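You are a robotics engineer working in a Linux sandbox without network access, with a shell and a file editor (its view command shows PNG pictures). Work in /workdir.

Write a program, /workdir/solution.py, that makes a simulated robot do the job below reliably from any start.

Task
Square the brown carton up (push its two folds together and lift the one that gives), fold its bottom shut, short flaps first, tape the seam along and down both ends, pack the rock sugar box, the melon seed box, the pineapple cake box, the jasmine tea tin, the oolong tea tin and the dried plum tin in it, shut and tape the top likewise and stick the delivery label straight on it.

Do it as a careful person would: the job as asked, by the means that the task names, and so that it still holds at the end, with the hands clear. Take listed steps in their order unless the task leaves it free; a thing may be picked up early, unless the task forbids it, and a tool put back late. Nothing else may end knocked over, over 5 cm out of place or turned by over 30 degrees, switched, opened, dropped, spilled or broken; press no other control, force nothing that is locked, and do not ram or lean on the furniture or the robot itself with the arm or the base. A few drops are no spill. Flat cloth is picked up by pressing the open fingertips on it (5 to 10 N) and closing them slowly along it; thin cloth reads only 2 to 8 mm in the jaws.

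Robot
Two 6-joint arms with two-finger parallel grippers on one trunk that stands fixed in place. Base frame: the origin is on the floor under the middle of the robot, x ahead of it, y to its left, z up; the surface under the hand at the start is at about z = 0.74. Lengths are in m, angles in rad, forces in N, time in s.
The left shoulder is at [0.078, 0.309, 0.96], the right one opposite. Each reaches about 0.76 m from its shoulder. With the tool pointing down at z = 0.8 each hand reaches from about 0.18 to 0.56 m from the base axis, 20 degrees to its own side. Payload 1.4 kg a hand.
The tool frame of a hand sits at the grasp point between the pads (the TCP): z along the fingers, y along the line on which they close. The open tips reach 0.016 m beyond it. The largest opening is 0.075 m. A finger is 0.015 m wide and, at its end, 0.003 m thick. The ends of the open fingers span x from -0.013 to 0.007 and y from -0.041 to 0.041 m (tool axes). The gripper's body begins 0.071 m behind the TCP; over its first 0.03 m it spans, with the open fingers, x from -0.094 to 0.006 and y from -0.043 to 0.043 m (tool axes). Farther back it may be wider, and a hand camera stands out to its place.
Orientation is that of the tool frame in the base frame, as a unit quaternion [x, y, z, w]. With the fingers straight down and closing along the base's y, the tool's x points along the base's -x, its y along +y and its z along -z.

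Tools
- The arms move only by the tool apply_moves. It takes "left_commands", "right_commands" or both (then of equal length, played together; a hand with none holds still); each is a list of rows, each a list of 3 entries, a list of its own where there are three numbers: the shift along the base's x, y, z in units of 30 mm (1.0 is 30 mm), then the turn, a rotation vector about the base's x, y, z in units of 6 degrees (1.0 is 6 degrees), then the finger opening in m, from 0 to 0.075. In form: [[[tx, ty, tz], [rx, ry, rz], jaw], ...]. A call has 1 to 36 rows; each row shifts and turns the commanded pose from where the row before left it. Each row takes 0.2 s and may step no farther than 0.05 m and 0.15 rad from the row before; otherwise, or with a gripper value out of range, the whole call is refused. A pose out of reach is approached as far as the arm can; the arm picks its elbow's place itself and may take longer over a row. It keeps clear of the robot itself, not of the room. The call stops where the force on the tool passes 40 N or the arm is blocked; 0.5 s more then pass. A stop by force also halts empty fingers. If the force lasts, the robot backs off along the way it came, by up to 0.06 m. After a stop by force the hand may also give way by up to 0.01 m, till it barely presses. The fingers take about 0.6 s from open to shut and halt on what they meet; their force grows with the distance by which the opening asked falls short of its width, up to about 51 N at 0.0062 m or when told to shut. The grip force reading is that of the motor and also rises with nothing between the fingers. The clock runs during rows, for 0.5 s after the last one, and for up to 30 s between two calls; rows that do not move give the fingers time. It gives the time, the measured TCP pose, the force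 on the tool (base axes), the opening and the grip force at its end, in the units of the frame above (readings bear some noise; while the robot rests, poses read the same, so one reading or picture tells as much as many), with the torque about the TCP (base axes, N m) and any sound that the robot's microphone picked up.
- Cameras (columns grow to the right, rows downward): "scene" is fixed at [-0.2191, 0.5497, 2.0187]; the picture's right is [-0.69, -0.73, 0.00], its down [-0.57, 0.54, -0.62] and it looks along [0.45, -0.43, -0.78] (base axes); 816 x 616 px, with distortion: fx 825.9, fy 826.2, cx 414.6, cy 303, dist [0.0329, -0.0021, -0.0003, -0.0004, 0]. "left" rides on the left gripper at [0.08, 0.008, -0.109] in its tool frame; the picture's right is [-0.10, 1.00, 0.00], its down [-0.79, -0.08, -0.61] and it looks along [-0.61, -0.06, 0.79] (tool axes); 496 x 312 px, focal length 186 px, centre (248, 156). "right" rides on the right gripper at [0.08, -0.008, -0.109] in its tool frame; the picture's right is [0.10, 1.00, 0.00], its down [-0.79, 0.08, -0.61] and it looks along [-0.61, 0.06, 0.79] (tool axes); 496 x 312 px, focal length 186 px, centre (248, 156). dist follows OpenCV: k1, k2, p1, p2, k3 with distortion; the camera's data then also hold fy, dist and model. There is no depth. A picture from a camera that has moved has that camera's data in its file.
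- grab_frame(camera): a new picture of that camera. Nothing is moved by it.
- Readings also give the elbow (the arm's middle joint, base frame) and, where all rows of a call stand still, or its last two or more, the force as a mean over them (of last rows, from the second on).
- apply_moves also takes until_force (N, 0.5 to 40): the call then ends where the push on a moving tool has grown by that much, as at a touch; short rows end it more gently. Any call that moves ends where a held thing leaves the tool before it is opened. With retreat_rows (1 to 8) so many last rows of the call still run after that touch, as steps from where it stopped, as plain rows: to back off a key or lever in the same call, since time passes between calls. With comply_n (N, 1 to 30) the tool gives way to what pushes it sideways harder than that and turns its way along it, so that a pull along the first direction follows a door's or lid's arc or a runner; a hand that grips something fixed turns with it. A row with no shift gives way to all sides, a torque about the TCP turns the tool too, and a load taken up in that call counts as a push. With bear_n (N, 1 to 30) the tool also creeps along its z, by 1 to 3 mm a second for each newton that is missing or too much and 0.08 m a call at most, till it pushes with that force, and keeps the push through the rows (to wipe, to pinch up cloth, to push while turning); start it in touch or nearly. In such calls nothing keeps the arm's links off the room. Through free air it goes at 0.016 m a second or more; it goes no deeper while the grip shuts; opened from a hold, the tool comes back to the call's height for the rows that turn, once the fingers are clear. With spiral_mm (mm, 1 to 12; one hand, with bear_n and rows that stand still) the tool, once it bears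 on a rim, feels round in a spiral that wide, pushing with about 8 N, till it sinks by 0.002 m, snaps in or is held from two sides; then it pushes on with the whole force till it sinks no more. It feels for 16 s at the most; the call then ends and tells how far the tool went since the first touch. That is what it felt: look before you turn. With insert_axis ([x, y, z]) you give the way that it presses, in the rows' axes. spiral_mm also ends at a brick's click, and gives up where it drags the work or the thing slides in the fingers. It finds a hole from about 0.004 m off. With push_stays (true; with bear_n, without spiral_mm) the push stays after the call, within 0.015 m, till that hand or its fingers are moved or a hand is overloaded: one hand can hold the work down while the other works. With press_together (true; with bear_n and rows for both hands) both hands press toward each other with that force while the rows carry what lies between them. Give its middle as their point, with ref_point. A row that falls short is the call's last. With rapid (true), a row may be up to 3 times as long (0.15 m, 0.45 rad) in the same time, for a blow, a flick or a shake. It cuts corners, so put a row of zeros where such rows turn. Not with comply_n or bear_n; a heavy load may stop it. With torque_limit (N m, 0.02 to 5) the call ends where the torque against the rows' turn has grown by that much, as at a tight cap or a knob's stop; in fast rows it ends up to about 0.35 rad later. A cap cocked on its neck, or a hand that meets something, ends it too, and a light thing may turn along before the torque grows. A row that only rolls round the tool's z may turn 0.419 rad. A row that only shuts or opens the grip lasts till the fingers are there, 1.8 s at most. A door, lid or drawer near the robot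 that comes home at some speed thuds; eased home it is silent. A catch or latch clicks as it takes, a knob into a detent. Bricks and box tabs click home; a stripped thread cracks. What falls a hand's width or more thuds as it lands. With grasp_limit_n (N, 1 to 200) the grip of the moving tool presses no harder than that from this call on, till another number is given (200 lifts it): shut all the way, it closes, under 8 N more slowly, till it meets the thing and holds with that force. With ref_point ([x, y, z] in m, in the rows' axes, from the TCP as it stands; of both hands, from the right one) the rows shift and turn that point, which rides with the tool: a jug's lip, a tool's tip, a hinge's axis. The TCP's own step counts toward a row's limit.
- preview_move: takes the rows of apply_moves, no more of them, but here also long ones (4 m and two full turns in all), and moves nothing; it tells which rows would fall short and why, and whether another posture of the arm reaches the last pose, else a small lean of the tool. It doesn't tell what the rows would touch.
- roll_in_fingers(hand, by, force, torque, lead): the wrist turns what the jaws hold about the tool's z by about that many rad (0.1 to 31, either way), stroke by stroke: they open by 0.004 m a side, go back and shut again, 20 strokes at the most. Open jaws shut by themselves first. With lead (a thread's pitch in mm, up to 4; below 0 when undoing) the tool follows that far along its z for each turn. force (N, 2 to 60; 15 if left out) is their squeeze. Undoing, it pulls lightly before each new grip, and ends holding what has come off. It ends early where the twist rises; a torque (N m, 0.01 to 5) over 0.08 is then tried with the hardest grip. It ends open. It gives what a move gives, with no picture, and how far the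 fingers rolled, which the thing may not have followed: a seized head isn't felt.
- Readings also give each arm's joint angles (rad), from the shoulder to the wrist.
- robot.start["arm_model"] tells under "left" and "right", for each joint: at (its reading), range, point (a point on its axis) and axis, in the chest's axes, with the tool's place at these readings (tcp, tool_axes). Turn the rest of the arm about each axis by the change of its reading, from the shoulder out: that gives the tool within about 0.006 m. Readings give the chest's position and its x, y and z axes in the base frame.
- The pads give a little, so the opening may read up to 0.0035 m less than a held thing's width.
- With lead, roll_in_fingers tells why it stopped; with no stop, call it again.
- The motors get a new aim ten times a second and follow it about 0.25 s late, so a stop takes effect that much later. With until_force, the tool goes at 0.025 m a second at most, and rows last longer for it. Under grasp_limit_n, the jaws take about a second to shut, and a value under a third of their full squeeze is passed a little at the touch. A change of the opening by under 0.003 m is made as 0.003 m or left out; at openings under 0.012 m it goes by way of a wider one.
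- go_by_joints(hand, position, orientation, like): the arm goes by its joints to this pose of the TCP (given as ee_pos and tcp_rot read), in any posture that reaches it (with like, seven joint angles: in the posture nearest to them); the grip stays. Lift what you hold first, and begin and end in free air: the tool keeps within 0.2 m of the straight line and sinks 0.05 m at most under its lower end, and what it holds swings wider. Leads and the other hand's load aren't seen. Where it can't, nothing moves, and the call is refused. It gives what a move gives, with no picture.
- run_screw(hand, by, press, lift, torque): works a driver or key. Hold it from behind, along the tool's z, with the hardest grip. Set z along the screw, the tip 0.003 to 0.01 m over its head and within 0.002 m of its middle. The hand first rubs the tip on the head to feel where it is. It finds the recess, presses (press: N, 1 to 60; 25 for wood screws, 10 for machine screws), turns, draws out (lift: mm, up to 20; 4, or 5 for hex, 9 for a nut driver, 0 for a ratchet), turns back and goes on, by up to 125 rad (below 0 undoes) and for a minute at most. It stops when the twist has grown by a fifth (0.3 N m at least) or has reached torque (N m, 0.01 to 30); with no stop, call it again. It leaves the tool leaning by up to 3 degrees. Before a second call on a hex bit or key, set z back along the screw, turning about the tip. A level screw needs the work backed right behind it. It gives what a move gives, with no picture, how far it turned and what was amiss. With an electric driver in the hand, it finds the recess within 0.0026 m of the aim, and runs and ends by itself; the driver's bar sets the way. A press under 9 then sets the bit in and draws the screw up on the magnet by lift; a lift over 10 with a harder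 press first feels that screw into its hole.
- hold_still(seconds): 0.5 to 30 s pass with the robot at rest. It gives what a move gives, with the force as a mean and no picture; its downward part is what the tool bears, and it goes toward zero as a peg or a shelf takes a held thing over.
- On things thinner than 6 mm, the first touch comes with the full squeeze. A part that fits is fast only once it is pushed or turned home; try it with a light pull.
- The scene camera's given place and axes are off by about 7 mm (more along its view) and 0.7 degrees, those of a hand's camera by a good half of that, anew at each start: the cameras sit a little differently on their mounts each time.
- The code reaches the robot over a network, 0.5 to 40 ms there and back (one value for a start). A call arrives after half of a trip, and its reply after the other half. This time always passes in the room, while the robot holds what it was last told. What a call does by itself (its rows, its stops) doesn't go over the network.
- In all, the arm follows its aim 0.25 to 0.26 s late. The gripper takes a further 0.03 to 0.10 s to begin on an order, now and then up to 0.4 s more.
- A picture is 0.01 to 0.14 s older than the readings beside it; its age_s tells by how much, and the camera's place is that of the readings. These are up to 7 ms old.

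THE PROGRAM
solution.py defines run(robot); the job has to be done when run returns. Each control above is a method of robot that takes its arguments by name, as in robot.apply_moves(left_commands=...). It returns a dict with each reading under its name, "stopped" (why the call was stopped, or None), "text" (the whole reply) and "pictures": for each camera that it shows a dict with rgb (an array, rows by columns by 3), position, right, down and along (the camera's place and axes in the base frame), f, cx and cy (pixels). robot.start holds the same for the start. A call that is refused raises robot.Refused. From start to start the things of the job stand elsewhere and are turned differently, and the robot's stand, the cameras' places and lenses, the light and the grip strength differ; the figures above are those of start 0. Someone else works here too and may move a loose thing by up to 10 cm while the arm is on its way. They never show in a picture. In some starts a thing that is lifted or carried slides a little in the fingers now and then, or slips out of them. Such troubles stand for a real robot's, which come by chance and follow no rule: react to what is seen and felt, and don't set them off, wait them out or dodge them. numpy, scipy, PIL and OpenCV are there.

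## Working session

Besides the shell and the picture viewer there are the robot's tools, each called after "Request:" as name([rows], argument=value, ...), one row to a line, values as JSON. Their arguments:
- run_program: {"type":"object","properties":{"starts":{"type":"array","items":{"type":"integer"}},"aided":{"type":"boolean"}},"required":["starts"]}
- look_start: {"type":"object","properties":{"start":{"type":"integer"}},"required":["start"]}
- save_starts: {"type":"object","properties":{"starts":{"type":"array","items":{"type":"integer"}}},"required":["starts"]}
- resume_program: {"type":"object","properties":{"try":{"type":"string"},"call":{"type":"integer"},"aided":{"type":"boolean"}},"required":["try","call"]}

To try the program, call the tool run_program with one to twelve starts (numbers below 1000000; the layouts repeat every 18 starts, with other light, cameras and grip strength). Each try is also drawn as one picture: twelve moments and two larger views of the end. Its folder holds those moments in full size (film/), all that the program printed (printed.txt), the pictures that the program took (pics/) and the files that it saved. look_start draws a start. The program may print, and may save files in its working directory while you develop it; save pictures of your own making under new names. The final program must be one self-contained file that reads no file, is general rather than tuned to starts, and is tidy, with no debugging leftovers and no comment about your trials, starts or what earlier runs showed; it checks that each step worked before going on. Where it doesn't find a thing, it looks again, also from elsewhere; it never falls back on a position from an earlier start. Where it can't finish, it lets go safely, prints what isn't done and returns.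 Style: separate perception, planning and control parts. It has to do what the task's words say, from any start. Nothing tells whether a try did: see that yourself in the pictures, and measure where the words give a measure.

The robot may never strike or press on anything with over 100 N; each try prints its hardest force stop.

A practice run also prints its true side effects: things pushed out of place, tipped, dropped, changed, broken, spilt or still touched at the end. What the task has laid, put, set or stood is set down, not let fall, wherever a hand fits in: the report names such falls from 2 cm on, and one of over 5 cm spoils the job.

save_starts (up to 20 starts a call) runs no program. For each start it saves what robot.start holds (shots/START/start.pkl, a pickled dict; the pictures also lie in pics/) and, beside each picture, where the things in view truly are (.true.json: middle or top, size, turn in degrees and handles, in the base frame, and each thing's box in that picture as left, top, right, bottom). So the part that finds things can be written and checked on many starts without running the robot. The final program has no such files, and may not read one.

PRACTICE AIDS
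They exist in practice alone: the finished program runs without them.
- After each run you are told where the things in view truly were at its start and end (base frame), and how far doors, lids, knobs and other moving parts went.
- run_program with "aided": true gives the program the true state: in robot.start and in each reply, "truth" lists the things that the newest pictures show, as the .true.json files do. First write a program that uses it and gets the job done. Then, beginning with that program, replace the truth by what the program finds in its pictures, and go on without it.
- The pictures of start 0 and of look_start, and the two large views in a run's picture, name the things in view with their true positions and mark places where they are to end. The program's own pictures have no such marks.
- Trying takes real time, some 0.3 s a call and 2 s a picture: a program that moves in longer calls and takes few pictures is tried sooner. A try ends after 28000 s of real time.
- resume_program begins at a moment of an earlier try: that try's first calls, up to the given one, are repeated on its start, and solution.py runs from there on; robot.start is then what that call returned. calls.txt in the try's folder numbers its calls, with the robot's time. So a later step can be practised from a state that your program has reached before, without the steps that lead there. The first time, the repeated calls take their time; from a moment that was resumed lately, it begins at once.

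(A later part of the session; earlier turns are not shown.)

```bash
cd /workdir && cat src/e_travel.py src/f0_plan.py
```

```text
# ======================================================================================
# Planning: free ways
# ======================================================================================

ROBOT_BODY = [standing_block(vec(0, 0), (0.31, 0.82, 0.9), foot=0), replace(MAST, half=MAST.half + 0.01), HEAD]
PARKED = vec(-0.55, -0.35, 1.55, 1.3, math.pi / 2, 0)
TRAVEL_MARGIN = 0.03


class Trouble(Exception):
    """A step didn't go as it should."""


class Space:
    """What one arm has to keep clear of; its fingers and its load may touch the work."""

    def __init__(self, arm, blocks, others=None, load=None, work=()):
        self.arm, self.others, self.load, self.work = arm, others, load, len(work)
        blocks = [*work, *blocks, *ROBOT_BODY]
        self.middles = np.array([b.middle for b in blocks])
        self.halves = np.array([b.half for b in blocks])
        self.axes = np.array([b.axes for b in blocks])
        self.rounds = np.array([[b.is_round] for b in blocks])

    def clearance(self, q, jaw, fingers=True):
        """Least distance of the arm from anything; the fingers may be left out where they are to touch."""
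        balls = self.arm.balls(q, jaw, self.load)[:-4]
        points, radii = balls[:, :3], balls[:, 3]
        gaps = box_distance((points[None] - self.middles[:, None]) @ self.axes, self.halves[:, None], self.rounds) - radii
        gaps[:self.work, :BOTH_FINGERS] = gaps[:self.work, BOTH_FINGERS + len(PALM_BALLS):-9] = 1
        least = min(gaps[:, 0 if fingers else TIP_BALLS:].min(), (points[:, 2] - radii)[0 if fingers else TIP_BALLS:].min() - TABLE)
        least = min(least, (np.linalg.norm(points[:-3] - arm_base(self.arm.hand), axis=1) - radii[:-3]).min() - 0.082)
        if self.others is not None:
            apart = np.linalg.norm(points[:, None] - self.others[:, :3], axis=-1)
            least = min(least, (apart - radii[:, None] - self.others[:, 3]).min())
        return least


def plan_travel(space, start, goal, jaw):
    """Joint postures from start to goal, with clear straight joint moves between them."""
    arm = space.arm
    ends = [(q, space.clearance(q, jaw) - 0.003) for q in (start, goal)]

    def is_clear(q):
        needed = min(TRAVEL_MARGIN, *(c + 0.04 * np.abs(q - end).max() for end, c in ends))
        return space.clearance(q, jaw) >= needed

    def is_free(a, b):
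        steps = int(np.abs((b - a) * vec(1, 1, 1, 0.6, 0.6, 0.5)).max() / 0.025) + 2
        order = sorted(range(1, steps), key=lambda i: -(i & -i))
        return all(is_clear(a + (b - a) * i / steps) for i in order)

    if is_free(start, goal):
        return [start, goal]
    nodes = [start, goal, PARKED]
    for q in (start, goal):
        p, R = arm.pose(q)
        for back, up in ((0.04, 0), (0.08, 0), (0, 0.05), (0.04, 0.05), (0, 0.11), (0.08, 0.1), (0.04, 0.18)):
            via, room = arm.joints(p - back * R[:, 2] + up * Z, R)
            if room > 0.02:
                nodes.append(via)
        nodes += [q - vec(0, lift, 0, 0, 0, 0) for lift in (0.15, 0.35, 0.7)]
    chance = np.random.default_rng(0)
    blocked, free = {(0, 1), (1, 0)}, set()
    for spread in (0.0, 0.2, 0.35, 0.6):
        for _ in range(40 if spread else 0):
            q = start + (goal - start) * chance.choice([0, 1, chance.random()]) + chance.normal(0, spread, 6)
            nodes.append(np.clip(q - vec(0, spread, 0, 0, 0, 0), JOINT_MIN + 0.2, JOINT_MAX - 0.2))
        nodes[2:] = [q for q in nodes[2:] if is_clear(q) and arm.joints(*arm.pose(q))[1] > 0]
        for _ in range(400):
            way = shortest_way(nodes, blocked)
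            if way is None:
                break
            for a, b in zip(way, way[1:]):
                if (a, b) not in free and not is_free(nodes[a], nodes[b]):
                    blocked |= {(a, b), (b, a)}
                    break
                free.add((a, b))
            else:
                return [nodes[i] for i in way]
    raise Trouble(f'no free way for the {arm.hand} arm')


def shortest_way(nodes, blocked):
    """Indices of the shortest chain from node 0 to node 1 that uses no blocked pair."""
    nodes = np.array(nodes)
    lengths = np.linalg.norm(nodes[:, None] - nodes, axis=-1) + 0.1
    queue, done = [(0.0, 0.0, [0])], set()
    while queue:
        _, cost, way = heapq.heappop(queue)
        last = way[-1]
        if last == 1:
            return way
        if last not in done:
            done.add(last)
            for i in range(len(nodes)):
                if i not in done and (last, i) not in blocked:
                    total = cost + lengths[last, i]
                    heapq.heappush(queue, (total + lengths[i, 1], total, way + [i]))
    return None


def merit(space, waypoints, fingers=False):
    """How comfortable a chain of waypoints is, in joint room and clearance; below 0 it can't be done."""
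    worst = 1.0
    for w in waypoints:
        worst = min(worst, space.arm.aims(w, space.load)[1] / 0.3)
        if worst < 0:
            break
        worst = min(worst, space.clearance(space.arm.joints(w.p, w.R)[0], w.jaw, fingers) / 0.02)
    return worst


def best_of(options, score, what):
    """The option with the highest score; the first among equals."""
    top, best = max(((score(option), option) for option in options), key=lambda pair: pair[0])
    if top < 0:
        raise Trouble(f'no way to {what}')
    return best


# ======================================================================================
# Planning: viewpoints
# ======================================================================================

SIGHT = vec(-sin(20), 0, cos(20))       # a line of sight of a hand's camera that passes clear of the fingers


def viewpoints(space, target, distances, pitches, rolls=(0,), step=30):
    """Comfortable postures from which the hand's camera looks at a target."""
    ahead = azimuth(target - arm_base(space.arm.hand))
    for distance, pitch, roll, swing in itertools.product(distances, pitches, rolls, range(-90, 91, step)):
        R = aim(ahead + swing, pitch, roll)
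        q, room = space.arm.joints(target - R @ (distance * SIGHT + CAMERA), R)
        if room > 0.12 and space.clearance(q, OPEN) > 0.025:
            yield q


def parking_posture(arm, scene, blocks):
    """A folded posture in which the arm hides least of the table from the scene camera."""
    spots = scene.project(np.array(list(itertools.product(np.arange(0.25, 0.7, 0.03), np.arange(-0.6, 0.3, 0.03), [0.8]))))

    def score(q):
        view = replace(scene, hidden=np.zeros_like(scene.hidden))
        view.hide_balls(arm.balls(q, OPEN))
        return view.is_open(spots).mean() - 0.02 * norm(q - PARKED) if Space(arm, blocks).clearance(q, OPEN) > 0.03 else -1

    return best_of((PARKED + vec(swing, -back, 0.6 * back, 0, 0, 0) for swing in (0, -0.35, -0.7, 0.4, 0.8)
                    for back in (0, 0.4)), score, 'park')


def watching(space, target, scene, start):
    """A near posture that looks at a target from another side than the scene camera, and leaves it in its view."""
    to_scene = unit(scene - target)

    def score(q):
        balls = space.arm.balls(q, OPEN)
        off_line = np.linalg.norm(np.cross(balls[:, :3] - target, to_scene), axis=1) - balls[:, 3]
        p, R = space.arm.pose(q)
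        return 10 * min(off_line.min(), 0.15) - max(0.5, unit(p + R @ CAMERA - target) @ to_scene) - 0.05 * norm(q - start)

    return max(viewpoints(space, target, (0.3, 0.37), (50, 70, 90), (-40, 0, 40)), key=score, default=None)


def facing_viewpoints(spaces, spots, facing, things):
    """Hands and postures from which their cameras see spots on a face, the best first."""
    target, options = spots.mean(axis=0), []
    for hand, space in spaces.items():
        for q in viewpoints(space, target, (0.26, 0.33, 0.4), (35, 55, 75, 95, 110), (-45, 0, 45)):
            p, R = space.arm.pose(q)
            eye = p + R @ CAMERA
            score = in_sight(eye, spots, facing, things).mean() * min(0.8, unit(eye - target) @ facing)
            options += [(score - 0.3 * norm(eye - target), hand, q)] * int(score > 0)
    return [option[1:] for option in sorted(options, key=lambda option: -option[0])]


def varied_viewpoints(space, targets):
    """A posture for each target, as unlike each other as can be."""
    chosen = []
    for target in targets:
        options = list(viewpoints(space, target, (0.28, 0.36, 0.45), (15, 35, 55, 75, 95), (-90, -45, 0, 45, 90)))
        if options:
            def novelty(q):
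                far = norm(space.arm.pose(q)[0] - target)
                return min([norm((q - other) * vec(2, 1, 1, 1, 1, 0.7)) for other in chosen] + [2.0]) - 4 * far
            chosen.append(max(options, key=novelty))
    return chosen


# ======================================================================================
# Planning: manoeuvres and where to do them
# ======================================================================================

@dataclass
class Leg:
    """A part of a manoeuvre: waypoints by hand, for one hand or for both in step."""
    chains: dict
    speed: float = 0.08     # 0 for any free way to the waypoint
    rows: int = 1           # at least so many to each waypoint
    exact: bool = False     # what friction leaves of the error is taken out at its end
    hold: float = 0.0       # seconds to stay at its end
    width: tuple = None     # the opening has to end between these
    slack: float = 0.04     # the hands have to end this near to their waypoints
    sound: str = None       # what has to be heard during it
    after: object = None    # how the thing that is worked on stands at its end
    swept: tuple = ()       # blocks that have to be clear of the other things


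def reach(hand, waypoint):
    return Leg({hand: [waypoint]}, 0)


def move(hand, *waypoints, **details):
    return Leg({hand: list(waypoints)}, **details)


def both(*pairs, **details):
    return Leg({hand: [pair[hand] for pair in pairs] for hand in SIDE}, **details)


def pinch_card(hand, waypoint):
    return move(hand, replace(waypoint, jaw=0), rows=4, width=(0.0005, 0.007))


def release(hand, waypoint, **details):
    return move(hand, waypoint, rows=3, **details)


class Planner:
    """Rates manoeuvres with a thing, given the arms, their postures and loads, and the other things."""

    def __init__(self, arms, postures, loads, blocks, table):
        self.arms, self.loads, self.blocks, self.table = arms, loads, blocks, table
        self.resting = {hand: arms[hand].balls(postures[hand], OPEN, loads[hand]) for hand in SIDE}
        self.rim = np.vstack([block.rim() for block in blocks + ROBOT_BODY])
        self.rim = self.rim[(self.rim[:, 2] > TABLE - 0.01) & (self.rim[:, 0] < 0.85)]

    def room_for(self, *blocks):
        return min(block.distance(self.rim).min() for block in blocks)

    def footing(self, carton):
        """How safely the carton stands there: on the table and clear of the other things."""
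        hull = carton.hull()
        stands_on = carton.place + (hull.corners() - hull.middle) * (0.5 if carton.lying else 1.0)
        return min(self.room_for(hull), self.table.room_at(stands_on).min()) / 0.025

    def rate(self, legs, thing, floor=0.0):
        """How comfortable a manoeuvre is, in joint room and clearance; the rating stops once it is under floor."""
        worst = min([1.0] + [self.room_for(*leg.swept) / 0.02 for leg in legs if leg.swept])
        for leg in legs:
            for hand, chain in leg.chains.items():
                for waypoint in chain:
                    if worst < floor:
                        return worst
                    worst = min(worst, self.arms[hand].aims(waypoint, self.loads[hand])[1] / 0.3)
        balls, work = dict(self.resting), blocks_of([thing])
        for leg in legs:
            later = work if leg.after is None else blocks_of([leg.after])
            spaces = {hand: Space(self.arms[hand], self.blocks + work * (leg.speed == 0), None, self.loads[hand],
                                  work if later is work else ()) for hand in leg.chains}
            for waypoints in zip(*leg.chains.values()):
                for (hand, space), w in zip(spaces.items(), waypoints):
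                    if worst < floor:
                        return worst
                    q = space.arm.joints(w.p, w.R)[0]
                    space.others, balls[hand] = balls[OTHER[hand]], space.arm.balls(q, w.jaw, space.load)
                    worst = min(worst, space.clearance(q, w.jaw, leg.speed == 0) / 0.02)
            work = later
        return worst

    def choose(self, options, thing, floor=0.0, enough=0.6):
        """The first way that is comfortable enough or else the best, and its rating; None if none is above floor."""
        best = None
        for legs in options:
            rating = self.rate(legs, thing, floor)
            if rating > floor:
                best, floor = legs, rating
                if rating >= enough:
                    break
        return best, floor

    def station(self, carton, place, yaw, leeway, work, enough=0.5):
        """Where the carton should stand for some work: where it is, or else as near to a place and yaw as is comfortable.

        work(carton) gives each manoeuvre that is to be done there as its options and the carton at its start.
        """
        stations = [replace(carton, place=vec(x, y, TABLE), yaw=yaw + spin) for x in np.arange(0.24, 0.58, 0.015)
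                    for y in np.arange(-0.36, 0.06, 0.015) for spin in np.arange(-leeway, leeway + 1, leeway / 4)]
        stations.sort(key=lambda c: norm(c.place - place) + 0.003 * abs(c.yaw - yaw))
        best, floor = None, 0.0
        for station in [carton] + stations:
            rating = self.footing(station)
            for options, start in work(station) if rating > floor + 0.05 else ():
                legs, found = self.choose(options, start, floor + 0.05, min(rating, enough))
                rating = min(rating, found if legs else -1)
                if legs is None:
                    break
            if rating > floor + 0.05:
                best, floor = station, rating + 0.1 * (station is carton)
                if floor >= enough:
                    break
        if best is None:
            raise Trouble('there is no room to work on the carton')
        return best

    def route(self, carton, goal):
        """The places to slide the carton to, one after the other, so as to bring it to a goal."""
        def rating(a, b, floor):
            return self.choose(shifting(a, moved_to(a, b)), a, floor, 0.25)[1]

        best, floor = [goal], rating(carton, goal, 0.0)
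        stops = [replace(carton, place=(carton.place + goal.place) / 2 + vec(x, y, 0), yaw=carton.yaw + t * (goal.yaw - carton.yaw))
                 for x in np.arange(-0.09, 0.04, 0.03) for y in np.arange(-0.09, 0.07, 0.03) for t in (0.5, 0.2, 0.8)]
        for stop in sorted(stops, key=lambda c: norm(c.place - carton.place) + norm(c.place - goal.place)):
            if floor < 0.2 and self.footing(stop) > floor + 0.05:
                found = rating(carton, stop, floor)
                found = min(found, rating(stop, goal, floor)) if found > floor else floor
                if found > floor:
                    best, floor = [stop, goal], found
        return best
```

```bash
cd /workdir && cat src/g_control.py src/h_work.py
```

```text
# ======================================================================================
# Control
# ======================================================================================

class Slipped(Trouble):
    """A held thing has left the fingers."""


class Arms:
    """Moves the two arms through waypoints and keeps the newest readings."""

    def __init__(self, robot):
        self.robot = robot
        self.reply = robot.start
        self.arm = {hand: Arm(hand) for hand in SIDE}
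        self.load = {hand: None for hand in SIDE}
        self.command = {hand: (*self.read_pose(hand), self.width(hand)) for hand in SIDE}
        self.sounds = []

    # ---- readings

    def read_pose(self, hand):
        return vec(*self.reply[hand + '_ee_pos']), Rotation.from_quat(self.reply[hand + '_tcp_rot']).as_matrix()

    def pose(self, hand):
        return self.arm[hand].pose(self.joints(hand))

    def tip(self, hand):
        p, R = self.pose(hand)
        return p + R @ TIP

    def joints(self, hand):
        return np.delete(vec(*self.reply[hand + '_joint angles']), 2)

    def width(self, hand):
        return self.reply[hand + '_width']

    def force(self, hand):
        """The force that the tool exerts, beyond carrying its load."""
        felt = vec(*self.reply.get(hand + '_mean force', self.reply[hand + '_ft_force']))
        return -felt - (self.load[hand].weight * Z if self.load[hand] else 0)

    def balls(self, hand):
        return self.arm[hand].balls(self.joints(hand), self.width(hand), self.load[hand])

    def here(self, hand, **changes):
        return replace(Waypoint(*self.pose(hand), self.command[hand][2]), **changes)

    def picture(self, camera):
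        reply = self.robot.grab_frame(camera=camera)
        self.reply = {**self.reply, **reply}
        return reply['pictures'][camera]

    def heard(self, sound):
        """Whether this sound came since the last time of asking."""
        found = any(sound in line for line in self.sounds)
        self.sounds = [line for line in self.sounds if sound not in line]
        return found

    # ---- rows

    def _call(self, method, **arguments):
        try:
            self.reply = getattr(self.robot, method)(**arguments)
        except self.robot.Refused as refusal:
            raise Trouble(f'move refused: {refusal}') from None
        self.sounds += [line for line in self.reply['text'].split('\n') if 'heard' in line]
        return self.reply

    def _play(self, paths):
        """Send commanded poses (p, R, jaw), one a row; the shorter path waits at its end."""
        length = max(map(len, paths.values()))
        paths = {hand: path + path[-1:] * (length - len(path)) for hand, path in paths.items()}
        for first in range(0, length, 36):
            commands = {}
            for hand, path in paths.items():
                part = [self.command[hand]] + path[first:first + 36]
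                commands[hand + '_commands'] = [
                    [((b[0] - a[0]) / 0.03).tolist(), (np.degrees(to_rotvec(b[1] @ a[1].T)) / 6).tolist(),
                     float(np.clip(b[2], 0, OPEN))] for a, b in zip(part, part[1:])]
            reply = self._call('apply_moves', **commands)
            for hand, path in paths.items():
                self.command[hand] = path[min(first + 36, length) - 1]
            if reply['stopped'] or 'out of reach' in reply['text']:
                for hand in SIDE if reply['stopped'] else paths:
                    self.command[hand] = (*self.read_pose(hand), self.command[hand][2])
                why = reply['stopped'] or next(line for line in reply['text'].split('\n') if 'out of reach' in line)
                raise (Slipped if 'left the tool' in why else Trouble)(why.split(';')[0])

    def _command_for(self, hand, waypoint):
        q, room = self.arm[hand].aims(waypoint, self.load[hand])
        if room < -0.08:
            raise Trouble(f'a pose is out of reach of the {hand} arm')
        return (*ideal_pose(hand, np.clip(q, JOINT_MIN + 0.01, JOINT_MAX - 0.01)), waypoint.jaw)

    @staticmethod
    def _rows_needed(a, b, speed):
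        return max(norm(b[0] - a[0]) / min(0.2 * speed, 0.045),
                   norm(to_rotvec(b[1] @ a[1].T)) / min(0.8 * speed, 0.135))

    # ---- moves

    def follow(self, speed=0.1, rows=1, **chains):
        """Take one hand, or both in step, along straight lines through their waypoints."""
        last = dict(self.command)
        paths = {hand: [] for hand in chains}
        for i in range(max(map(len, chains.values()))):
            goals = {hand: self._command_for(hand, chain[min(i, len(chain) - 1)]) for hand, chain in chains.items()}
            count = max(rows, *(math.ceil(self._rows_needed(last[hand], goals[hand], speed)) for hand in chains))
            for hand, (p, R, jaw) in goals.items():
                p0, R0, jaw0 = last[hand]
                w = to_rotvec(R @ R0.T)
                paths[hand] += [(p0 + (p - p0) * t, from_rotvec(w * t) @ R0, jaw)
                                for t in np.arange(1, count + 1) / count]
                last[hand] = (p, R, jaw)
        self._play(paths)

    def go(self, hand, *waypoints, speed=0.1, rows=1):
        self.follow(speed, rows, **{hand: waypoints})

    def by_joints(self, hand, postures, jaw, speed=0.22):
        """Move through joint postures, evenly in the joints between them."""
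        path, last = [], self.command[hand]
        for a, b in zip(postures, postures[1:]):
            t = 0.0
            while t < 1:
                step = 1 - t
                while True:
                    command = self._command_for(hand, Waypoint(*self.arm[hand].pose(a + (b - a) * (t + step)), jaw))
                    if self._rows_needed(last, command, speed) <= 1 or step < 1e-3:
                        break
                    step *= 0.8
                path.append(command)
                last, t = command, t + step + 1e-9
        self._play({hand: path})

    def settle(self, hand, waypoint, tolerance=0.002):
        """In free air, take out what friction leaves of the error."""
        for _ in range(3):
            p, R = self.pose(hand)
            shift, spin = waypoint.p - p, to_rotvec(waypoint.R @ R.T)
            if norm(shift) < tolerance and norm(spin) < 0.02 or norm(shift) > 0.03 or norm(spin) > 0.13:
                return
            p0, R0, jaw = self.command[hand]
            self._play({hand: [(p0 + 0.8 * shift, from_rotvec(0.8 * spin) @ R0, jaw)]})

    def grip(self, hand, jaw, limit=None):
        """Open or shut the fingers where they are; returns the opening reached."""
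        if limit is not None:
            self._call('apply_moves', grasp_limit_n=limit,
                       **{hand + '_commands': [[[0, 0, 0], [0, 0, 0], self.command[hand][2]]]})
        self._play({hand: [(*self.command[hand][:2], jaw)] * 3})
        return self.width(hand)

    def relax(self, *hands):
        """Stop pushing, without moving."""
        self.follow(0.15, 2, **{hand: [self.here(hand)] for hand in hands})

    def wait(self, seconds):
        self._call('hold_still', seconds=seconds)


class Eyes:
    """Takes pictures, balances their colours and marks where the robot stands in them."""

    def __init__(self, arms):
        self.arms = arms
        self.calibration = Calibration()
        self.gains = {camera: [] for camera in (LEFT, RIGHT, SCENE)}

    def adopt(self, calibration):
        self.calibration, self.arms.arm = calibration, calibration.arm

    def shoot(self, camera):
        arms = self.arms
        shot = Shot(camera, View.of(arms.picture(camera)), None if camera == SCENE else arms.joints(camera))
        view = self.calibration.view(shot)
        for hand in SIDE:
            if hand == camera:
                view.hide_own_hand(*arms.pose(hand), arms.width(hand))
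            else:
                view.hide_balls(arms.balls(hand))
        for part in (HEAD, MAST, TRUNK):
            view.hide(part.corners(), 4)
        gains = table_gains(view)
        if gains is not None and len(self.gains[camera]) < 9:
            self.gains[camera].append(gains)
        if self.gains[camera]:
            view.rgb *= np.median(self.gains[camera], axis=0)
        return shot

    def look(self, camera):
        return self.calibration.view(self.shoot(camera))


# ======================================================================================
# The job: looking and getting about
# ======================================================================================

NAMES = ['carton', 'gun', 'feeder'] + [good.name for good in GOODS]
BEFORE_LOOKING = [standing_block(vec(0.5, -0.1), (0.9, 1.6, 0.09)), standing_block(vec(0.9, -0.3), (0.5, 1.2, 0.33)),
                  standing_block(vec(0.6, -0.9), (0.9, 0.5, 0.17))]


class Workplace:
    """The robot with what it knows of the things around it."""

    def __init__(self, robot):
        self.arms = Arms(robot)
        self.eyes = Eyes(self.arms)
        self.things, self.packed = {}, []
        self.shapes = []        # how the carton may stand if the last manoeuvre was cut short
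        self.table, self.fixtures, self.gun_home = None, BEFORE_LOOKING, None
        scene = View.of(robot.start['pictures'][SCENE])
        self.scene_camera = scene.position
        self.parked = {hand: parking_posture(self.arms.arm[hand], scene, self.fixtures) for hand in SIDE}

    @property
    def carton(self):
        return self.things['carton']

    def others(self, *names):
        return [thing for name, thing in self.things.items() if name not in names]

    def space(self, hand, *without, extra=(), alone=False):
        """What a hand has to keep clear of, leaving out the named things."""
        return Space(self.arms.arm[hand], blocks_of([*self.others(*without), *extra]) + self.fixtures,
                     None if alone else self.arms.balls(OTHER[hand]), self.arms.load[hand])

    def travel_to(self, hand, q, jaw, *without):
        self.arms.by_joints(hand, plan_travel(self.space(hand, *without), self.arms.joints(hand), q, jaw), jaw)

    def travel(self, hand, waypoint, *without):
        self.travel_to(hand, self.arms.arm[hand].joints(waypoint.p, waypoint.R)[0], waypoint.jaw, *without)

    def park(self, *hands):
        for hand in hands or SIDE:
            if norm(self.arms.joints(hand) - self.parked[hand]) > 0.15:
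                self.travel_to(hand, self.parked[hand], self.arms.command[hand][2])

    def planner(self, name='carton', *without):
        """A planner for work on the named thing that begins with the arms parked."""
        return Planner(self.arms.arm, self.parked, self.arms.load,
                       blocks_of(self.others(name, *without)) + self.fixtures, self.table)

    def perform(self, legs, name='carton'):
        """Go through the legs of a manoeuvre, checking after each that the hands did as planned."""
        arms = self.arms
        for leg in legs:
            if leg.speed:
                arms.follow(leg.speed, leg.rows, **leg.chains)
            for hand, (*_, waypoint) in leg.chains.items():
                if not leg.speed:
                    self.travel(hand, waypoint)
                if leg.exact:
                    arms.settle(hand, waypoint)
                if norm(arms.pose(hand)[0] - waypoint.p) > leg.slack:
                    raise Trouble(f'the {hand} hand is not where it should be')
                if leg.width and not leg.width[0] < arms.width(hand) < leg.width[1]:
                    raise Slipped(f'the {hand} hand does not hold what it should')
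            if leg.sound and not arms.heard(leg.sound):
                raise Trouble('the tape does not come off the roll')
            if leg.hold:
                arms.wait(leg.hold)
            if leg.after:
                self.things[name] = leg.after

    def manoeuvre(self, options, what, name='carton'):
        legs, _ = self.planner(name).choose(options, self.things[name])
        if legs is None:
            raise Trouble(f'no way to {what}')
        if name == 'carton':
            self.shapes = [self.carton] + [leg.after for leg in legs if leg.after]
        self.perform(legs, name)

    def inspect(self, *guesses):
        """See how the carton stands: as believed or as one of the guesses. Both hands must be free."""
        carton, others, views = self.things['carton'], self.others('carton'), []
        target = carton.hull().middle
        for hand in (RIGHT, LEFT):
            self.park(OTHER[hand])
            q = watching(self.space(hand), target, self.scene_camera, self.arms.joints(hand))
            self.travel_to(hand, self.parked[hand] if q is None else q, OPEN)
            views += [self.eyes.look(hand), self.eyes.look(SCENE)]
            found = find_carton([carton, *guesses], views, others)
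            if found is not None:
                self.things['carton'], self.shapes = found, []
                self.park(hand)
                return found
        raise Trouble('the carton is not to be seen as it should be')

    def shoot_from(self, hand, q):
        self.travel_to(hand, q, OPEN)
        return self.eyes.shoot(hand)

    def find(self, name, hand, from_here=False):
        """Find a thing anew with a free hand's camera and the scene camera, and failing that from elsewhere."""
        thing, others, views = self.things[name], self.others(name), []
        target = thing.place + 0.03 * Z
        first = None if from_here else watching(self.space(hand), target, self.scene_camera, self.arms.joints(hand))
        for turn_of_looking in range(4):
            if turn_of_looking:
                self.park(hand)
                hand = OTHER[hand] if self.arms.load[OTHER[hand]] is None else hand
                views.append(self.eyes.look(SCENE))
                first = next(reversed(varied_viewpoints(self.space(hand), [target] * turn_of_looking)), None)
            if first is not None:
                self.travel_to(hand, first, OPEN)
            views += [self.eyes.look(hand)] + [self.eyes.look(SCENE) for _ in range(not turn_of_looking)]
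            found = find_again(thing, views, others)
            if found is not None:
                self.things[name] = found
                return found
        raise Trouble(f'the {name} is not to be seen')

    def views_of(self, spots, facing=Z):
        """Views of spots on a face, one after the other: the scene camera's, then those of the free hands."""
        self.park()
        yield self.eyes.look(SCENE)
        options = facing_viewpoints({hand: self.space(hand) for hand in SIDE}, spots, facing, self.others())
        for hand, q in options[:1] + options[len(options) // 3:][:1]:
            self.travel_to(hand, q, OPEN)
            view = self.eyes.look(hand)
            self.park(hand)
            yield view

    def is_there(self, good):
        """Whether the top of a good, or the label, shows its colour where it is believed to be."""
        spots = good.top_spots()
        shares = (colour_share(view, spots, good.colour, self.others()) for view in self.views_of(spots))
        return any(share is not None and share > 0.25 for share in shares)

    def refresh(self):
        """Notice, in a picture of the whole table, which things have been moved."""
        view = self.eyes.look(SCENE)
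        for name, thing in list(self.things.items()):
            outline = Outline(view, thing.solids() + hiding(self.others(name)), 3)
            if name != 'carton' and len(outline.pixels) > 10 and outline.share() < SURE:
                self.things[name] = find_again(thing, [view], self.others(name)) or thing

    def draw_back(self, hand):
        """Stop pushing, and draw the hand with what it holds back from whatever it is at."""
        arms = self.arms
        arms.relax(hand)
        space, here = self.space(hand), arms.here(hand)
        if space.clearance(arms.joints(hand), arms.width(hand)) < 0.02:
            ways = [[here.shifted(t * way) for t in (0.3, 0.6, 1)] for up in (0.07, 0.12, 0.2, 0.03)
                    for way in (up * Z, up * Z - 0.04 * here.R[:, 2], -up * here.R[:, 2])]
            arms.go(hand, *max(ways, key=lambda way: sum(min(0.3, merit(space, [w], True)) for w in way)), speed=0.06)

    def back_off(self, hand):
        """Let go, and draw the hand back."""
        arms = self.arms
        arms.load[hand] = None
        arms.relax(hand)
        if arms.command[hand][2] == 0 and arms.width(hand) > 0.001:
            arms.grip(hand, min(OPEN, arms.width(hand) + 0.012))
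        self.draw_back(hand)

    def attempt(self, step, *arguments, tries=4):
        """Do a step; after trouble, draw back, look again and go on from what is seen."""
        for left in reversed(range(tries)):
            try:
                if left < tries - 1:
                    self.recover()
                return step(*arguments)
            except Trouble as trouble:
                if not left:
                    raise
                print(f'Trying again: {trouble}.')

    def recover(self):
        for hand in SIDE:
            self.back_off(hand)
        self.park()
        if self.things:
            self.refresh()
            self.inspect(*self.shapes)

    def survey(self):
        """Find all the things, and learn how the arms and cameras truly stand."""
        self.park()
        shots = [self.eyes.shoot(SCENE)]
        known = find_on_table([shots[0].view], {})
        if 'carton' not in known:
            raise Trouble('the carton is not to be seen')
        carton = known['carton'].place
        goods = np.mean([known[g.name].place for g in GOODS if g.name in known] + [carton + vec(0.05, 0.33, 0)], axis=0)
        gun = known['gun'].place if 'gun' in known else carton + vec(0.04, -0.33, 0)
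        feeder = known['feeder'].place if 'feeder' in known else carton + vec(0.22, 0.1, 0)
        between = (goods + carton) / 2
        targets = {LEFT: [goods, between, goods - 0.1 * X, (goods + feeder) / 2, between, goods + 0.1 * X, between],
                   RIGHT: [gun, (gun + carton) / 2, gun, between, (feeder + carton) / 2, between, goods]}
        for hand in SIDE:
            shots += [self.shoot_from(hand, q) for q in varied_viewpoints(self.space(hand), targets[hand])]
            self.park(hand)
        for _ in range(2):
            calibration, known, agreed = calibrate(shots, known)
            views = [calibration.view(shot) for shot in shots]
            known = find_on_table(views, confirmed(known, views))
        if min(agreed[hand] for hand in SIDE) < 4:
            raise Trouble('the cameras do not agree with each other')
        missing = [name for name in NAMES if name not in known]
        if missing:
            raise Trouble('not to be seen: ' + ', '.join(missing))
        self.eyes.adopt(calibration)
        self.things, self.table = known, TableMap(views, known.values())
        self.fixtures, self.gun_home = self.table.blocks(), known['gun']
```

```bash
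cd /workdir && cat src/f2_flaps.py src/i_setup.py src/k_job.py; cat dev/drv.py dev/go.sh dev/dry.py
```

```text
# ======================================================================================
# Planning: the flaps
# ======================================================================================

# A flap's angle, with the push on a short flap or the torque on a long one that takes it there.
SHORT_PUSH = [(0, 1), (10, 3), (20, 4), (30, 5), (45, 5), (60, 5), (75, 5), (92, 5), (110, 5), (125, 5), (135, 6)]
LONG_TWIST = [(0, 0), (10, 0.3), (20, 0.45), (35, 0.4), (50, 0.3), (65, 0.28), (75, 0.25)]


def on_flap(carton, side, waypoint, angle=None):
    """A waypoint that is given for an upright flap, turned with that flap."""
    hinge, way, _ = carton.hinge(side)
    return waypoint.turned(turn(way, -(carton.flaps[side] if angle is None else angle)), hinge)


def bracing(carton, hand):
    """Ways to steady the carton by its near flap: the legs that take hold and those that let go."""
    for pitch, flip in itertools.product((50, 70, 35, 95), (0, 180)):
        along = SIDE[hand] * carton.along
        grasp = on_flap(carton, NEAR, Waypoint(carton.hinge(NEAR)[0] + 0.05 * Z - 0.06 * along,
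                                               aim(azimuth(along), pitch, flip), 0.05))
        above = grasp.turned(turn(carton.along, 12), grasp.p).shifted(0.052 * Z - 0.02 * along)
        yield ([reach(hand, above), move(hand, grasp), pinch_card(hand, grasp),
                move(hand, replace(grasp, jaw=0, force=-3 * Z), rows=3)],
               [move(hand, replace(grasp, jaw=0), rows=2), release(hand, grasp), move(hand, above)])


def folding_short(carton, side, farthest):
    """Ways to push a short flap in with the hand on its side, near the wall that the other hand steadies."""
    square = replace(carton, shear=90)
    result = riding_wall(square, carton).with_flaps(**{side: 0.6 * farthest})
    for (take_hold, let_go), slant in itertools.product(bracing(carton, OTHER[side]), (20, 30, None)):
        def pushing(angle, push, lean=None, radius=0.06):
            stance = riding_wall(replace(carton, shear=np.interp(angle, [0, 30], [carton.shear, 90])), carton)
            hinge, way, into = stance.hinge(side)
            out, onward = cos(angle) * Z + sin(angle) * into, cos(angle) * into - sin(angle) * Z
            tip = hinge + SIDE[side] * np.interp(angle, [45, 75], [0.05, 0.026]) * way + radius * out - 0.005 * onward
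            lean = np.interp(angle, [30, 60, 110], [30, 18, 4]) if lean is None else lean
            if slant is None:
                return fingertip(tip - 0.006 * onward, aim(azimuth(SIDE[side] * carton.along), 68 - 0.8 * lean), push * onward)
            return fingertip(tip, inward(side, carton.yaw, lean, slant - np.interp(angle, [40, 90], [0, 15])), push * onward)

        yield [*take_hold, reach(side, pushing(-30, 0, 30, 0.095)), move(side, pushing(-20, 0)),
               move(side, *(pushing(*stage) for stage in SHORT_PUSH if stage[0] <= farthest), rows=4,
                    hold=7, after=result.with_flaps(**{side: farthest})),
               move(side, *(pushing(angle, 0) for angle in (100, 70, 40) if angle < farthest),
                    pushing(25, 0, 30, 0.1), rows=2, after=result),
               *let_go]


def riding_wall(carton, before):
    """The carton shifted so that its near wall is where it was before."""
    return replace(carton, place=carton.place + before.wall(NEAR)[0] - carton.wall(NEAR)[0])


def keeping_down(carton, side):
    """Ways for the right fingertip to keep a folded flap out of the way: the legs that press it, and the last."""
    hinge, _, into = carton.hinge(side)
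    if side == RIGHT:
        spot, low, push, clear = hinge - 0.036 * carton.across, 95, 3, 0.075
        holds = ((0, 85), (180, 60), (0, 70), (180, 80))
    else:
        spot, low, push, clear = hinge + 0.085 * carton.along, 86, 7, 0.035
        holds = ((0, 75), (0, 62), (0, 52))
    first = min(carton.flaps[side], 75)
    for flip, pitch in holds:
        def down(angle, share, up=0.0):
            return pressing(spot + 0.052 * (cos(angle) * Z + sin(angle) * into) + (0.002 + up) * Z,
                            aim(carton.yaw + flip, pitch), share * push)

        yield ([reach(RIGHT, down(first, 0, clear)),
                move(RIGHT, down(first, 0, 0.012), down((first + low) / 2, 0.6), down(low, 1), rows=4,
                     after=carton.with_flaps(**{side: 88}))],
               move(RIGHT, down(low - 10, 0), down(first, 0, clear), rows=3))


def folding_long(carton, side):
    """Ways to pinch a long flap at its left end and fold it, while the flap in its way is kept down."""
    kept = RIGHT if side == FAR else FAR
    hinge, way, _ = carton.hinge(side)
    for (press, leave), pitch in itertools.product(keeping_down(carton, kept), (20, 28, 36)):
        grasp = Waypoint(hinge - 0.089 * carton.along + 0.046 * Z, aim(carton.yaw, pitch), 0.04)

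        def folded(angle, torque=0.0, push=6.0, jaw=0.0):
            return replace(on_flap(carton, side, grasp, angle), jaw=jaw, force=-push * Z, point=hinge, torque=-torque * way)

        def state(angle):
            return carton.with_flaps(**{side: angle, kept: 88})

        taken, loose = on_flap(carton, side, grasp), folded(45, 0, 0, 0.025)
        yield [reach(LEFT, taken.shifted(0.04 * Z - 0.065 * carton.along)),
               move(LEFT, taken.shifted(0.015 * Z - 0.05 * carton.along), taken), pinch_card(LEFT, taken), *press,
               move(LEFT, *(folded(*stage) for stage in LONG_TWIST if stage[0] >= min(carton.flaps[side] - 5, 75)),
                    rows=4, hold=4, width=(0.0005, 0.008), slack=0.025, after=state(75)),
               move(LEFT, replace(loose, jaw=0), rows=6, after=state(45)), release(LEFT, loose),
               move(LEFT, loose.shifted(0.01 * Z - 0.06 * carton.along), loose.shifted(0.06 * Z - 0.07 * carton.along)),
               replace(leave, after=state(42).with_flaps(far=42 if side == FAR else 50))]


# ======================================================================================
# The job: setting the carton up, shutting and taping it
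# ======================================================================================

MIDDLE = vec(0.39, -0.14, TABLE)        # where both hands work well on the carton
FOLDED = {LEFT: 72, RIGHT: 45, FAR: 33, NEAR: 33}   # a flap that rests at this angle is folded well enough


class Setting(Workplace):
    """The steps that are done to the carton. Each goes on from what is seen, so that it can be tried again."""

    def move_to(self, station):
        """Slide the carton to a station, if it isn't there."""
        if norm(station.place - self.carton.place) > 0.008 or abs(station.yaw - self.carton.yaw) > 2.5:
            for goal in self.planner().route(self.carton, station):
                self.manoeuvre(shifting(self.carton, moved_to(self.carton, goal)), 'move the carton')
                self.inspect()

    def square_up(self):
        if isinstance(self.carton, FlatCarton):
            self.move_to(self.planner().station(self.carton, MIDDLE - 0.02 * Y, -85, 20, lambda flat: [(squaring(flat), flat)]))
        if self.carton.lying and self.carton.shear < 68:
            flat = self.carton.flattened()
            self.manoeuvre(squaring(flat, self.carton.shear), 'square the carton up')
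            if self.inspect(flat, *(flat.opened(shear) for shear in (20, 45, 70))).shear < 68:
                raise Trouble('the carton is not square yet')

    def roll(self):
        self.move_to(self.planner().station(self.carton, MIDDLE, -88, 20, lambda c: [(rolling(c), c)], 0.35))
        before = self.carton
        self.manoeuvre(rolling(before), 'roll the carton')
        if self.inspect(before).lying == before.lying:
            raise Trouble('the carton has not rolled')

    def stand_up(self):
        if self.carton.lying:
            self.square_up()
            self.roll()

    def turn_over(self):
        while self.carton.lying or not self.carton.taped:
            self.roll()

    def fold_short_flaps(self):
        """Goods under the right flap keep it from being bent in as far as the left one."""
        farthest = {RIGHT: 92 if self.packed else 135, LEFT: 135}
        due = [side for side in farthest if self.carton.flaps[side] < FOLDED[side]]
        if due:
            self.move_to(self.planner().station(self.carton, MIDDLE + 0.03 * Y, -88, 25, lambda c: [
                (folding_short(c, side, farthest[side]), c) for side in due], 0.35))
        for side in due:
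            self.manoeuvre(folding_short(self.carton, side, farthest[side]), f'fold the {side} flap')
            if self.inspect().flaps[side] < FOLDED[side]:
                raise Trouble(f'the {side} flap has sprung back')

    def taping_station(self):
        planner = self.planner('carton', 'gun')
        planner.loads = {LEFT: None, RIGHT: TAPING_GRIP.load()}
        ready = self.carton.with_flaps(left=88, right=88, near=45, far=45)
        return planner.station(ready, vec(0.44, -0.14, TABLE), -46, 18, lambda c: [(taping(c, TAPING_GRIP), c)], 0.45)

    def fold_long_flaps(self):
        goal = self.taping_station()
        for side in (FAR, NEAR):
            if self.carton.flaps[side] < FOLDED[side]:
                self.move_to(self.planner().station(moved_to(self.carton, goal), goal.place, goal.yaw, 30,
                                                    lambda c: [(folding_long(c, side), c)], 0.3))
                self.manoeuvre(folding_long(self.carton, side), f'fold the {side} flap')
                if self.inspect().flaps[side] < FOLDED[side]:
                    raise Trouble(f'the {side} flap has sprung back')

    def slide_gun(self, goal):
        self.manoeuvre(nudging_gun(self.things['gun'], goal), 'turn the tape gun', 'gun')
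        self.park(RIGHT)
        self.find('gun', RIGHT)

    def take_gun(self):
        """Take the gun up for taping; returns how it lay."""
        arms = self.arms
        staging = gun_staging(self.planner('gun'), self.find('gun', RIGHT))
        if staging is not self.things['gun']:
            self.slide_gun(staging)
        self.manoeuvre(taking_gun(self.things['gun']), 'take the tape gun', 'gun')
        grasp, arms.load[RIGHT] = arms.here(RIGHT), TAPING_GRIP.load()
        self.perform([move(RIGHT, grasp.shifted(0.01 * Z), grasp.shifted(0.06 * Z), rows=4, width=HANDLE_WIDTH)])
        return self.things.pop('gun')

    def put_gun_down(self, gun):
        arms, down = self.arms, TAPING_GRIP.waypoint(*gun.pose())
        self.park(LEFT)
        self.perform([reach(RIGHT, down.shifted(0.06 * Z)), move(RIGHT, down.shifted(0.012 * Z), rows=4, exact=True),
                      move(RIGHT, down.shifted(0.002 * Z), rows=4)])
        arms.load[RIGHT], self.things['gun'] = None, gun
        self.perform([move(RIGHT, down, rows=4), release(RIGHT, replace(down, jaw=0.05)),
                      move(RIGHT, down.shifted(0.085 * Z, jaw=0.05))])

    def is_taped(self):
        """Whether tape shows all along the seam and down both ends."""
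        for spots, facing in self.carton.tape_spots():
            covered = np.zeros(len(spots), bool)
            for view in self.views_of(spots, facing):
                covered |= tape_shown(view, self.carton, spots, facing)
                if covered.all():
                    break
            if covered.mean() < 0.8:
                return False
        return True

    def tape(self):
        if self.carton.is_shut() and self.is_taped():
            return
        self.fold_long_flaps()
        self.move_to(self.taping_station())
        gun = self.take_gun()
        try:
            self.arms.heard('snap')
            self.manoeuvre(taping(self.carton, TAPING_GRIP), 'tape the seam')
            if not self.arms.heard('snap'):
                raise Trouble('the tape is not cut')
        except Trouble:
            self.draw_back(RIGHT)
            self.back_off(LEFT)
            raise
        finally:
            self.put_gun_down(gun)
        if not self.inspect(self.carton.with_flaps(near=55, far=55)).is_shut() or not self.is_taped():
            raise Trouble('the seam is not taped')

    def put_gun_home(self):
        gun, home = self.find('gun', RIGHT), self.gun_home
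        if norm(gun.place - home.place) > 0.025 or abs(wrap(gun.yaw - home.yaw)) > 18:
            self.slide_gun(home)


# ======================================================================================
# The job: the label, and the whole
# ======================================================================================

class Job(Packing):
    def label_planner(self):
        """A planner that keeps the carton off the label, but lets the fingers come near it."""
        planner, feeder = self.planner(), self.things['feeder']
        planner.blocks = blocks_of([*self.others('carton', 'feeder'), replace(feeder, loaded=False)]) + self.fixtures
        return planner

    def label_station(self):
        """Where the carton should stand for the label, and the hand and its roll that take the label there."""
        feeder, planner, best = self.things['feeder'], self.label_planner(), None
        for hand, roll in ((RIGHT, -90), (RIGHT, 90), (LEFT, -90), (LEFT, 90)):
            if self.planner('feeder', 'carton').choose(taking_label(feeder, hand, roll), feeder, 0.15)[0]:
                with contextlib.suppress(Trouble):
                    return planner.station(self.carton, vec(0.39, -0.1 - 0.12 * SIDE[hand], TABLE), -90 + 28 * SIDE[hand], 28, lambda c: [
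                        (taking_label(feeder, hand, roll), c), (laying_label(c, feeder, hand, roll), c)], 0.3), hand, roll
        raise Trouble('no way to bring the label to the carton')

    def lay_label(self):
        self.find('feeder', RIGHT)
        self.park()
        station, hand, roll = self.label_station()
        self.move_to(station)
        feeder = self.find('feeder', hand)
        self.park()
        self.manoeuvre(taking_label(feeder, hand, roll), 'take the label', 'feeder')
        self.things['feeder'] = replace(feeder, loaded=False)
        legs, _ = self.planner().choose(laying_label(self.carton, feeder, hand, roll), self.carton, -0.5)
        if legs is None:
            raise Trouble('no way to lay the label')
        self.perform(legs[:1])
        if (colour_share(self.eyes.look(SCENE), feeder.label().top_spots(), 'white', self.others()) or 0) > 0.7:
            raise Trouble('the label is still on the feeder')
        self.perform(legs[1:])

    def see_label(self):
        views = []
        for view in self.views_of(self.carton.tape_spots()[0][0]):
            views.append(view)
            label = find_label(self.carton, views)
            if label is not None:
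                return label
        raise Trouble('the label is not to be seen on the carton')

    def stick_label(self):
        feeder = self.things['feeder']
        if feeder.loaded or self.is_there(feeder.label()):
            self.things['feeder'] = replace(feeder, loaded=True)
            self.lay_label()
        self.manoeuvre(smoothing(self.see_label()), 'rub the label down')
        carton = self.inspect()
        label = self.see_label()
        over = np.abs((label.solids()[0].block().corners() - carton.place) @ carton.axes()).max(axis=0)
        if abs(wrap(label.yaw - carton.yaw, 180)) > 8 or over[0] > HALF_LENGTH + 0.005 or over[1] > HALF_WIDTH + 0.005:
            print('The label does not lie quite straight on the top.')

    def let_go(self):
        """Draw both hands back and park them, as far as that can be done."""
        for hand in SIDE:
            with contextlib.suppress(Trouble):
                self.back_off(hand)
        for hand in SIDE:
            with contextlib.suppress(Trouble):
                self.park(hand)


def run(robot):
    job = Job(robot)
    steps = [('find the things', job.survey),
             ('square the carton up', job.square_up),
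             ('stand it bottom up', job.stand_up),
             ('fold the short bottom flaps', job.fold_short_flaps),
             ('shut and tape the bottom', job.tape),
             ('turn the carton over', job.turn_over),
             ('pack the goods', job.pack),
             ('fold the short top flaps', job.fold_short_flaps),
             ('shut and tape the top', job.tape),
             ('put the tape gun back', job.put_gun_home),
             ('stick the label on', job.stick_label)]
    for done, (_, step) in enumerate(steps):
        try:
            job.attempt(step)
        except Trouble as trouble:
            print(f'Stopped: {trouble}. Not done: ' + ', '.join(what for what, _ in steps[done:]) + '.')
            break
    job.let_go()
"""drive the job's steps with checkpoints"""
from h import *
from cal import errs
def tstate(w):
    t=w.arms.robot.T; c=t.get('brown carton')
    if not c: return ''
    g=lambda n:t.get('brown carton '+n,{}).get('now',-1)
    return f"{np.round(np.array(c['centre'])*1e3).astype(int)} y{c['yaw']:.0f} t{c['tilt']} sh{g('left wall'):.0f} "+' '.join(e[0].upper()+''.join(f" {g(s+' '+e+' flap'):.0f}" for s in('left','right','front','back')) for e in('bottom','top'))
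def belief(c):
    return f"{np.round(c.wall(NEAR)[0]*1e3).astype(int) if isinstance(c,Carton) else np.round((c.place-0.075*heading(c.yaw))*1e3).astype(int)} y{c.yaw:.0f} sh{c.shear:.0f} "+(' '.join(f'{v:.0f}' for v in c.flaps.values()) if isinstance(c,Carton) else '')
def instrument(w,verbose):
    perform,inspect=w.perform,w.inspect
    def p(legs,name='carton'):
        for i,leg in enumerate(legs):
            try: perform([leg],name)
            except Trouble: print('   at leg',i,'of',len(legs),tstate(w),*[((w.arms.pose(h)[0]-c[-1].p)*1e3).round() for h,c in leg.chains.items()],*[w.arms.width(h) for h in leg.chains]); raise
            if verbose and leg.speed and (verbose>1 or leg.after or leg.sound): print('  ',i,tstate(w),*[f"{h[0]} e{((w.arms.pose(h)[0]-c[-1].p)*1e3).round().astype(int)} F{w.arms.force(h).round().astype(int)}" for h,c in leg.chains.items()])
    def ins(*a,**k):
        c=inspect(*a,**k)
        if verbose: print('   saw',belief(c),'| true',tstate(w))
        return c
    w.perform,w.inspect=p,ins
def save(w,name):
    keep={k:w.__dict__.pop(k) for k in ('perform','inspect','recover')}
    import io,contextlib
    with contextlib.redirect_stdout(io.StringIO()): wsave(w,name)
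    w.__dict__.update(keep)
ALL='survey square_up stand_up fold_short_flaps tape turn_over pack fold_short_flaps tape put_gun_home stick_label let_go'.split()
def where(e): return ' < '.join(f'{f.name}:{f.lineno}' for f in traceback.extract_tb(e.__traceback__)[:0:-1] if 'full' in f.filename and f.name not in ('attempt','_play','follow','_call'))
def drive(robot,steps,start=None,verbose=1,tries=1,quiet=False):
    """steps: a list, or the index in ALL to go on from. Checkpoints are named by index then."""
    import contextlib
    w=wload(robot,start) if start else Job(Rec(robot)); watch(w); instrument(w,verbose)
    todo=[(str(i),s) for i,s in enumerate(ALL)][steps:] if isinstance(steps,int) else [((s if isinstance(s,str) else s.__name__).replace(' ','_'),s) for s in steps]
    log=open('log.txt','w',buffering=1) if quiet else sys.stdout; end='DONE'; again=[]
    recover=w.recover
    def rec():
        again.append(w.arms.robot.n); print('   recover at call',w.arms.robot.n,tstate(w)); recover()
    w.recover=rec
    with contextlib.redirect_stdout(log):
      try:
        for name,step in todo:
            t0=time.process_time()
            if isinstance(step,str): n,*a=step.split(); w.attempt(getattr(w,n),*a,tries=tries)
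            else: step(w,w.arms)
            save(w,name)
            print(name,step if isinstance(step,str) else '','call',w.arms.robot.n,f'cpu {time.process_time()-t0:.0f}',errs(w.things,w.arms.robot.T) if step=='survey' else tstate(w))
      except Trouble as e: end=f'TROUBLE in {name} {e} | {where(e)} call {w.arms.robot.n}'; save(w,'trouble')
      except Exception: end=''.join(traceback.format_exc().splitlines(True)[-4:])[-500:]+f' call {w.arms.robot.n}'; save(w,'trouble')
      finally: dump(w)
      if quiet: print(end)
    print(end,'recovered at',again)
#!/bin/bash
# go.sh "python args of drive"  -> writes solution.py
cd /workdir; python3 dev/build.py
cat > solution.py <<F
import sys; sys.path.insert(0,'/workdir/dev')
from drv import *
$2
def run(robot): drive(robot,$1)
F
python3 -c "import solution"
"""run steps offline with perfect arms and eyes"""
from drv import *
def dry(w,log=None):
    a=w.arms; w.ratings=[]
    def put(h,q,jaw):
        p,M=ideal_pose(h,q); a.reply.update({h+'_ee_pos':p,h+'_tcp_rot':Rotation.from_matrix(M).as_quat(),h+'_joint angles':np.insert(q,2,0),h+'_width':jaw}); a.command[h]=(p,M,jaw)
    def follow(speed=0,rows=0,**chains):
        for h,c in chains.items():
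            for x in c: a._command_for(h,x)
            put(h,a.arm[h].joints(c[-1].p,c[-1].R)[0],c[-1].jaw)
    a.follow=follow; a.by_joints=lambda h,qs,jaw:put(h,qs[-1],jaw); a.settle=a.wait=lambda *x:None; a.heard=lambda s:True
    perform=w.perform
    w.perform=lambda legs,*n:perform([replace(l,width=None) for l in legs],*n); w.attempt=lambda f,*x,**k:f(*x)
    def take(c):
        w.ratings.append(c.hand[0]+' '+c.good.name.split()[0]+'>'*c.packs); a.load[c.hand]=held(c.good,c.taking[1]); a.go(c.hand,replace(c.taking[0],jaw=0)); return (0,1)
    w.take=take
    def inspect(*g,**k): w.park(); return w.things['carton']
    w.inspect=inspect; w.find=lambda n,*x,**k:w.things[n]; w.refresh=lambda:None
    w.is_taped=lambda:True; w.is_there=lambda g:g.name!='label'; w.see_label=lambda:label_on(w.carton,-1); w.eyes.look=lambda c:None; full.colour_share=lambda *a:0
    m=w.manoeuvre
    def man(options,what,name='carton'):
        options=list(options); c=w.things[name]; r=w.planner(name).choose(options,c)[1]; w.ratings.append(f'{what}@{c.place[0]:.2f},{c.place[1]:.2f},{c.yaw:.0f}={r:.1f}'.replace('the ','').replace('0.','.')); m(options,what,name)
    def grip(h,jaw,limit=None): put(h,a.joints(h),jaw); return jaw
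    a.grip=grip
    w.manoeuvre=man
    return w
ALL='square_up stand_up fold_short_flaps tape turn_over pack fold_short_flaps tape put_gun_home stick_label'.split()
def load(path):
    if not path.isdigit(): return oload(path)
    import off; w=off.world(int(path)); w.shapes=[]; w.gun_home=w.things['gun']; return w
def play(path,steps,quiet=False):
    w=dry(load(path)); t0=time.process_time()
    try:
        for s in steps or ALL: n,*x=s.split(); getattr(w,n)(*x)
    except Trouble as e: w.ratings.append(f'TROUBLE {e} in {s} '+' < '.join(f.name for f in traceback.extract_tb(e.__traceback__)[:1:-1] if 'full' in f.filename))
    low=lambda r:'TROUBLE' in r or '=' in r and float(r.split('=')[1])<0.25
    print(path,'; '.join(r for r in w.ratings if not quiet or low(r)),f'| n {len(w.ratings)} cpu {time.process_time()-t0:.0f}',flush=True); return w
def one(s): play(str(s),[],True)
if __name__=='__main__':
    if sys.argv[1]=='all':
        import multiprocessing; multiprocessing.Pool(2).map(one,[int(x) for x in sys.argv[2:]] or range(18),1)
    else: play(sys.argv[1],sys.argv[2:])
```

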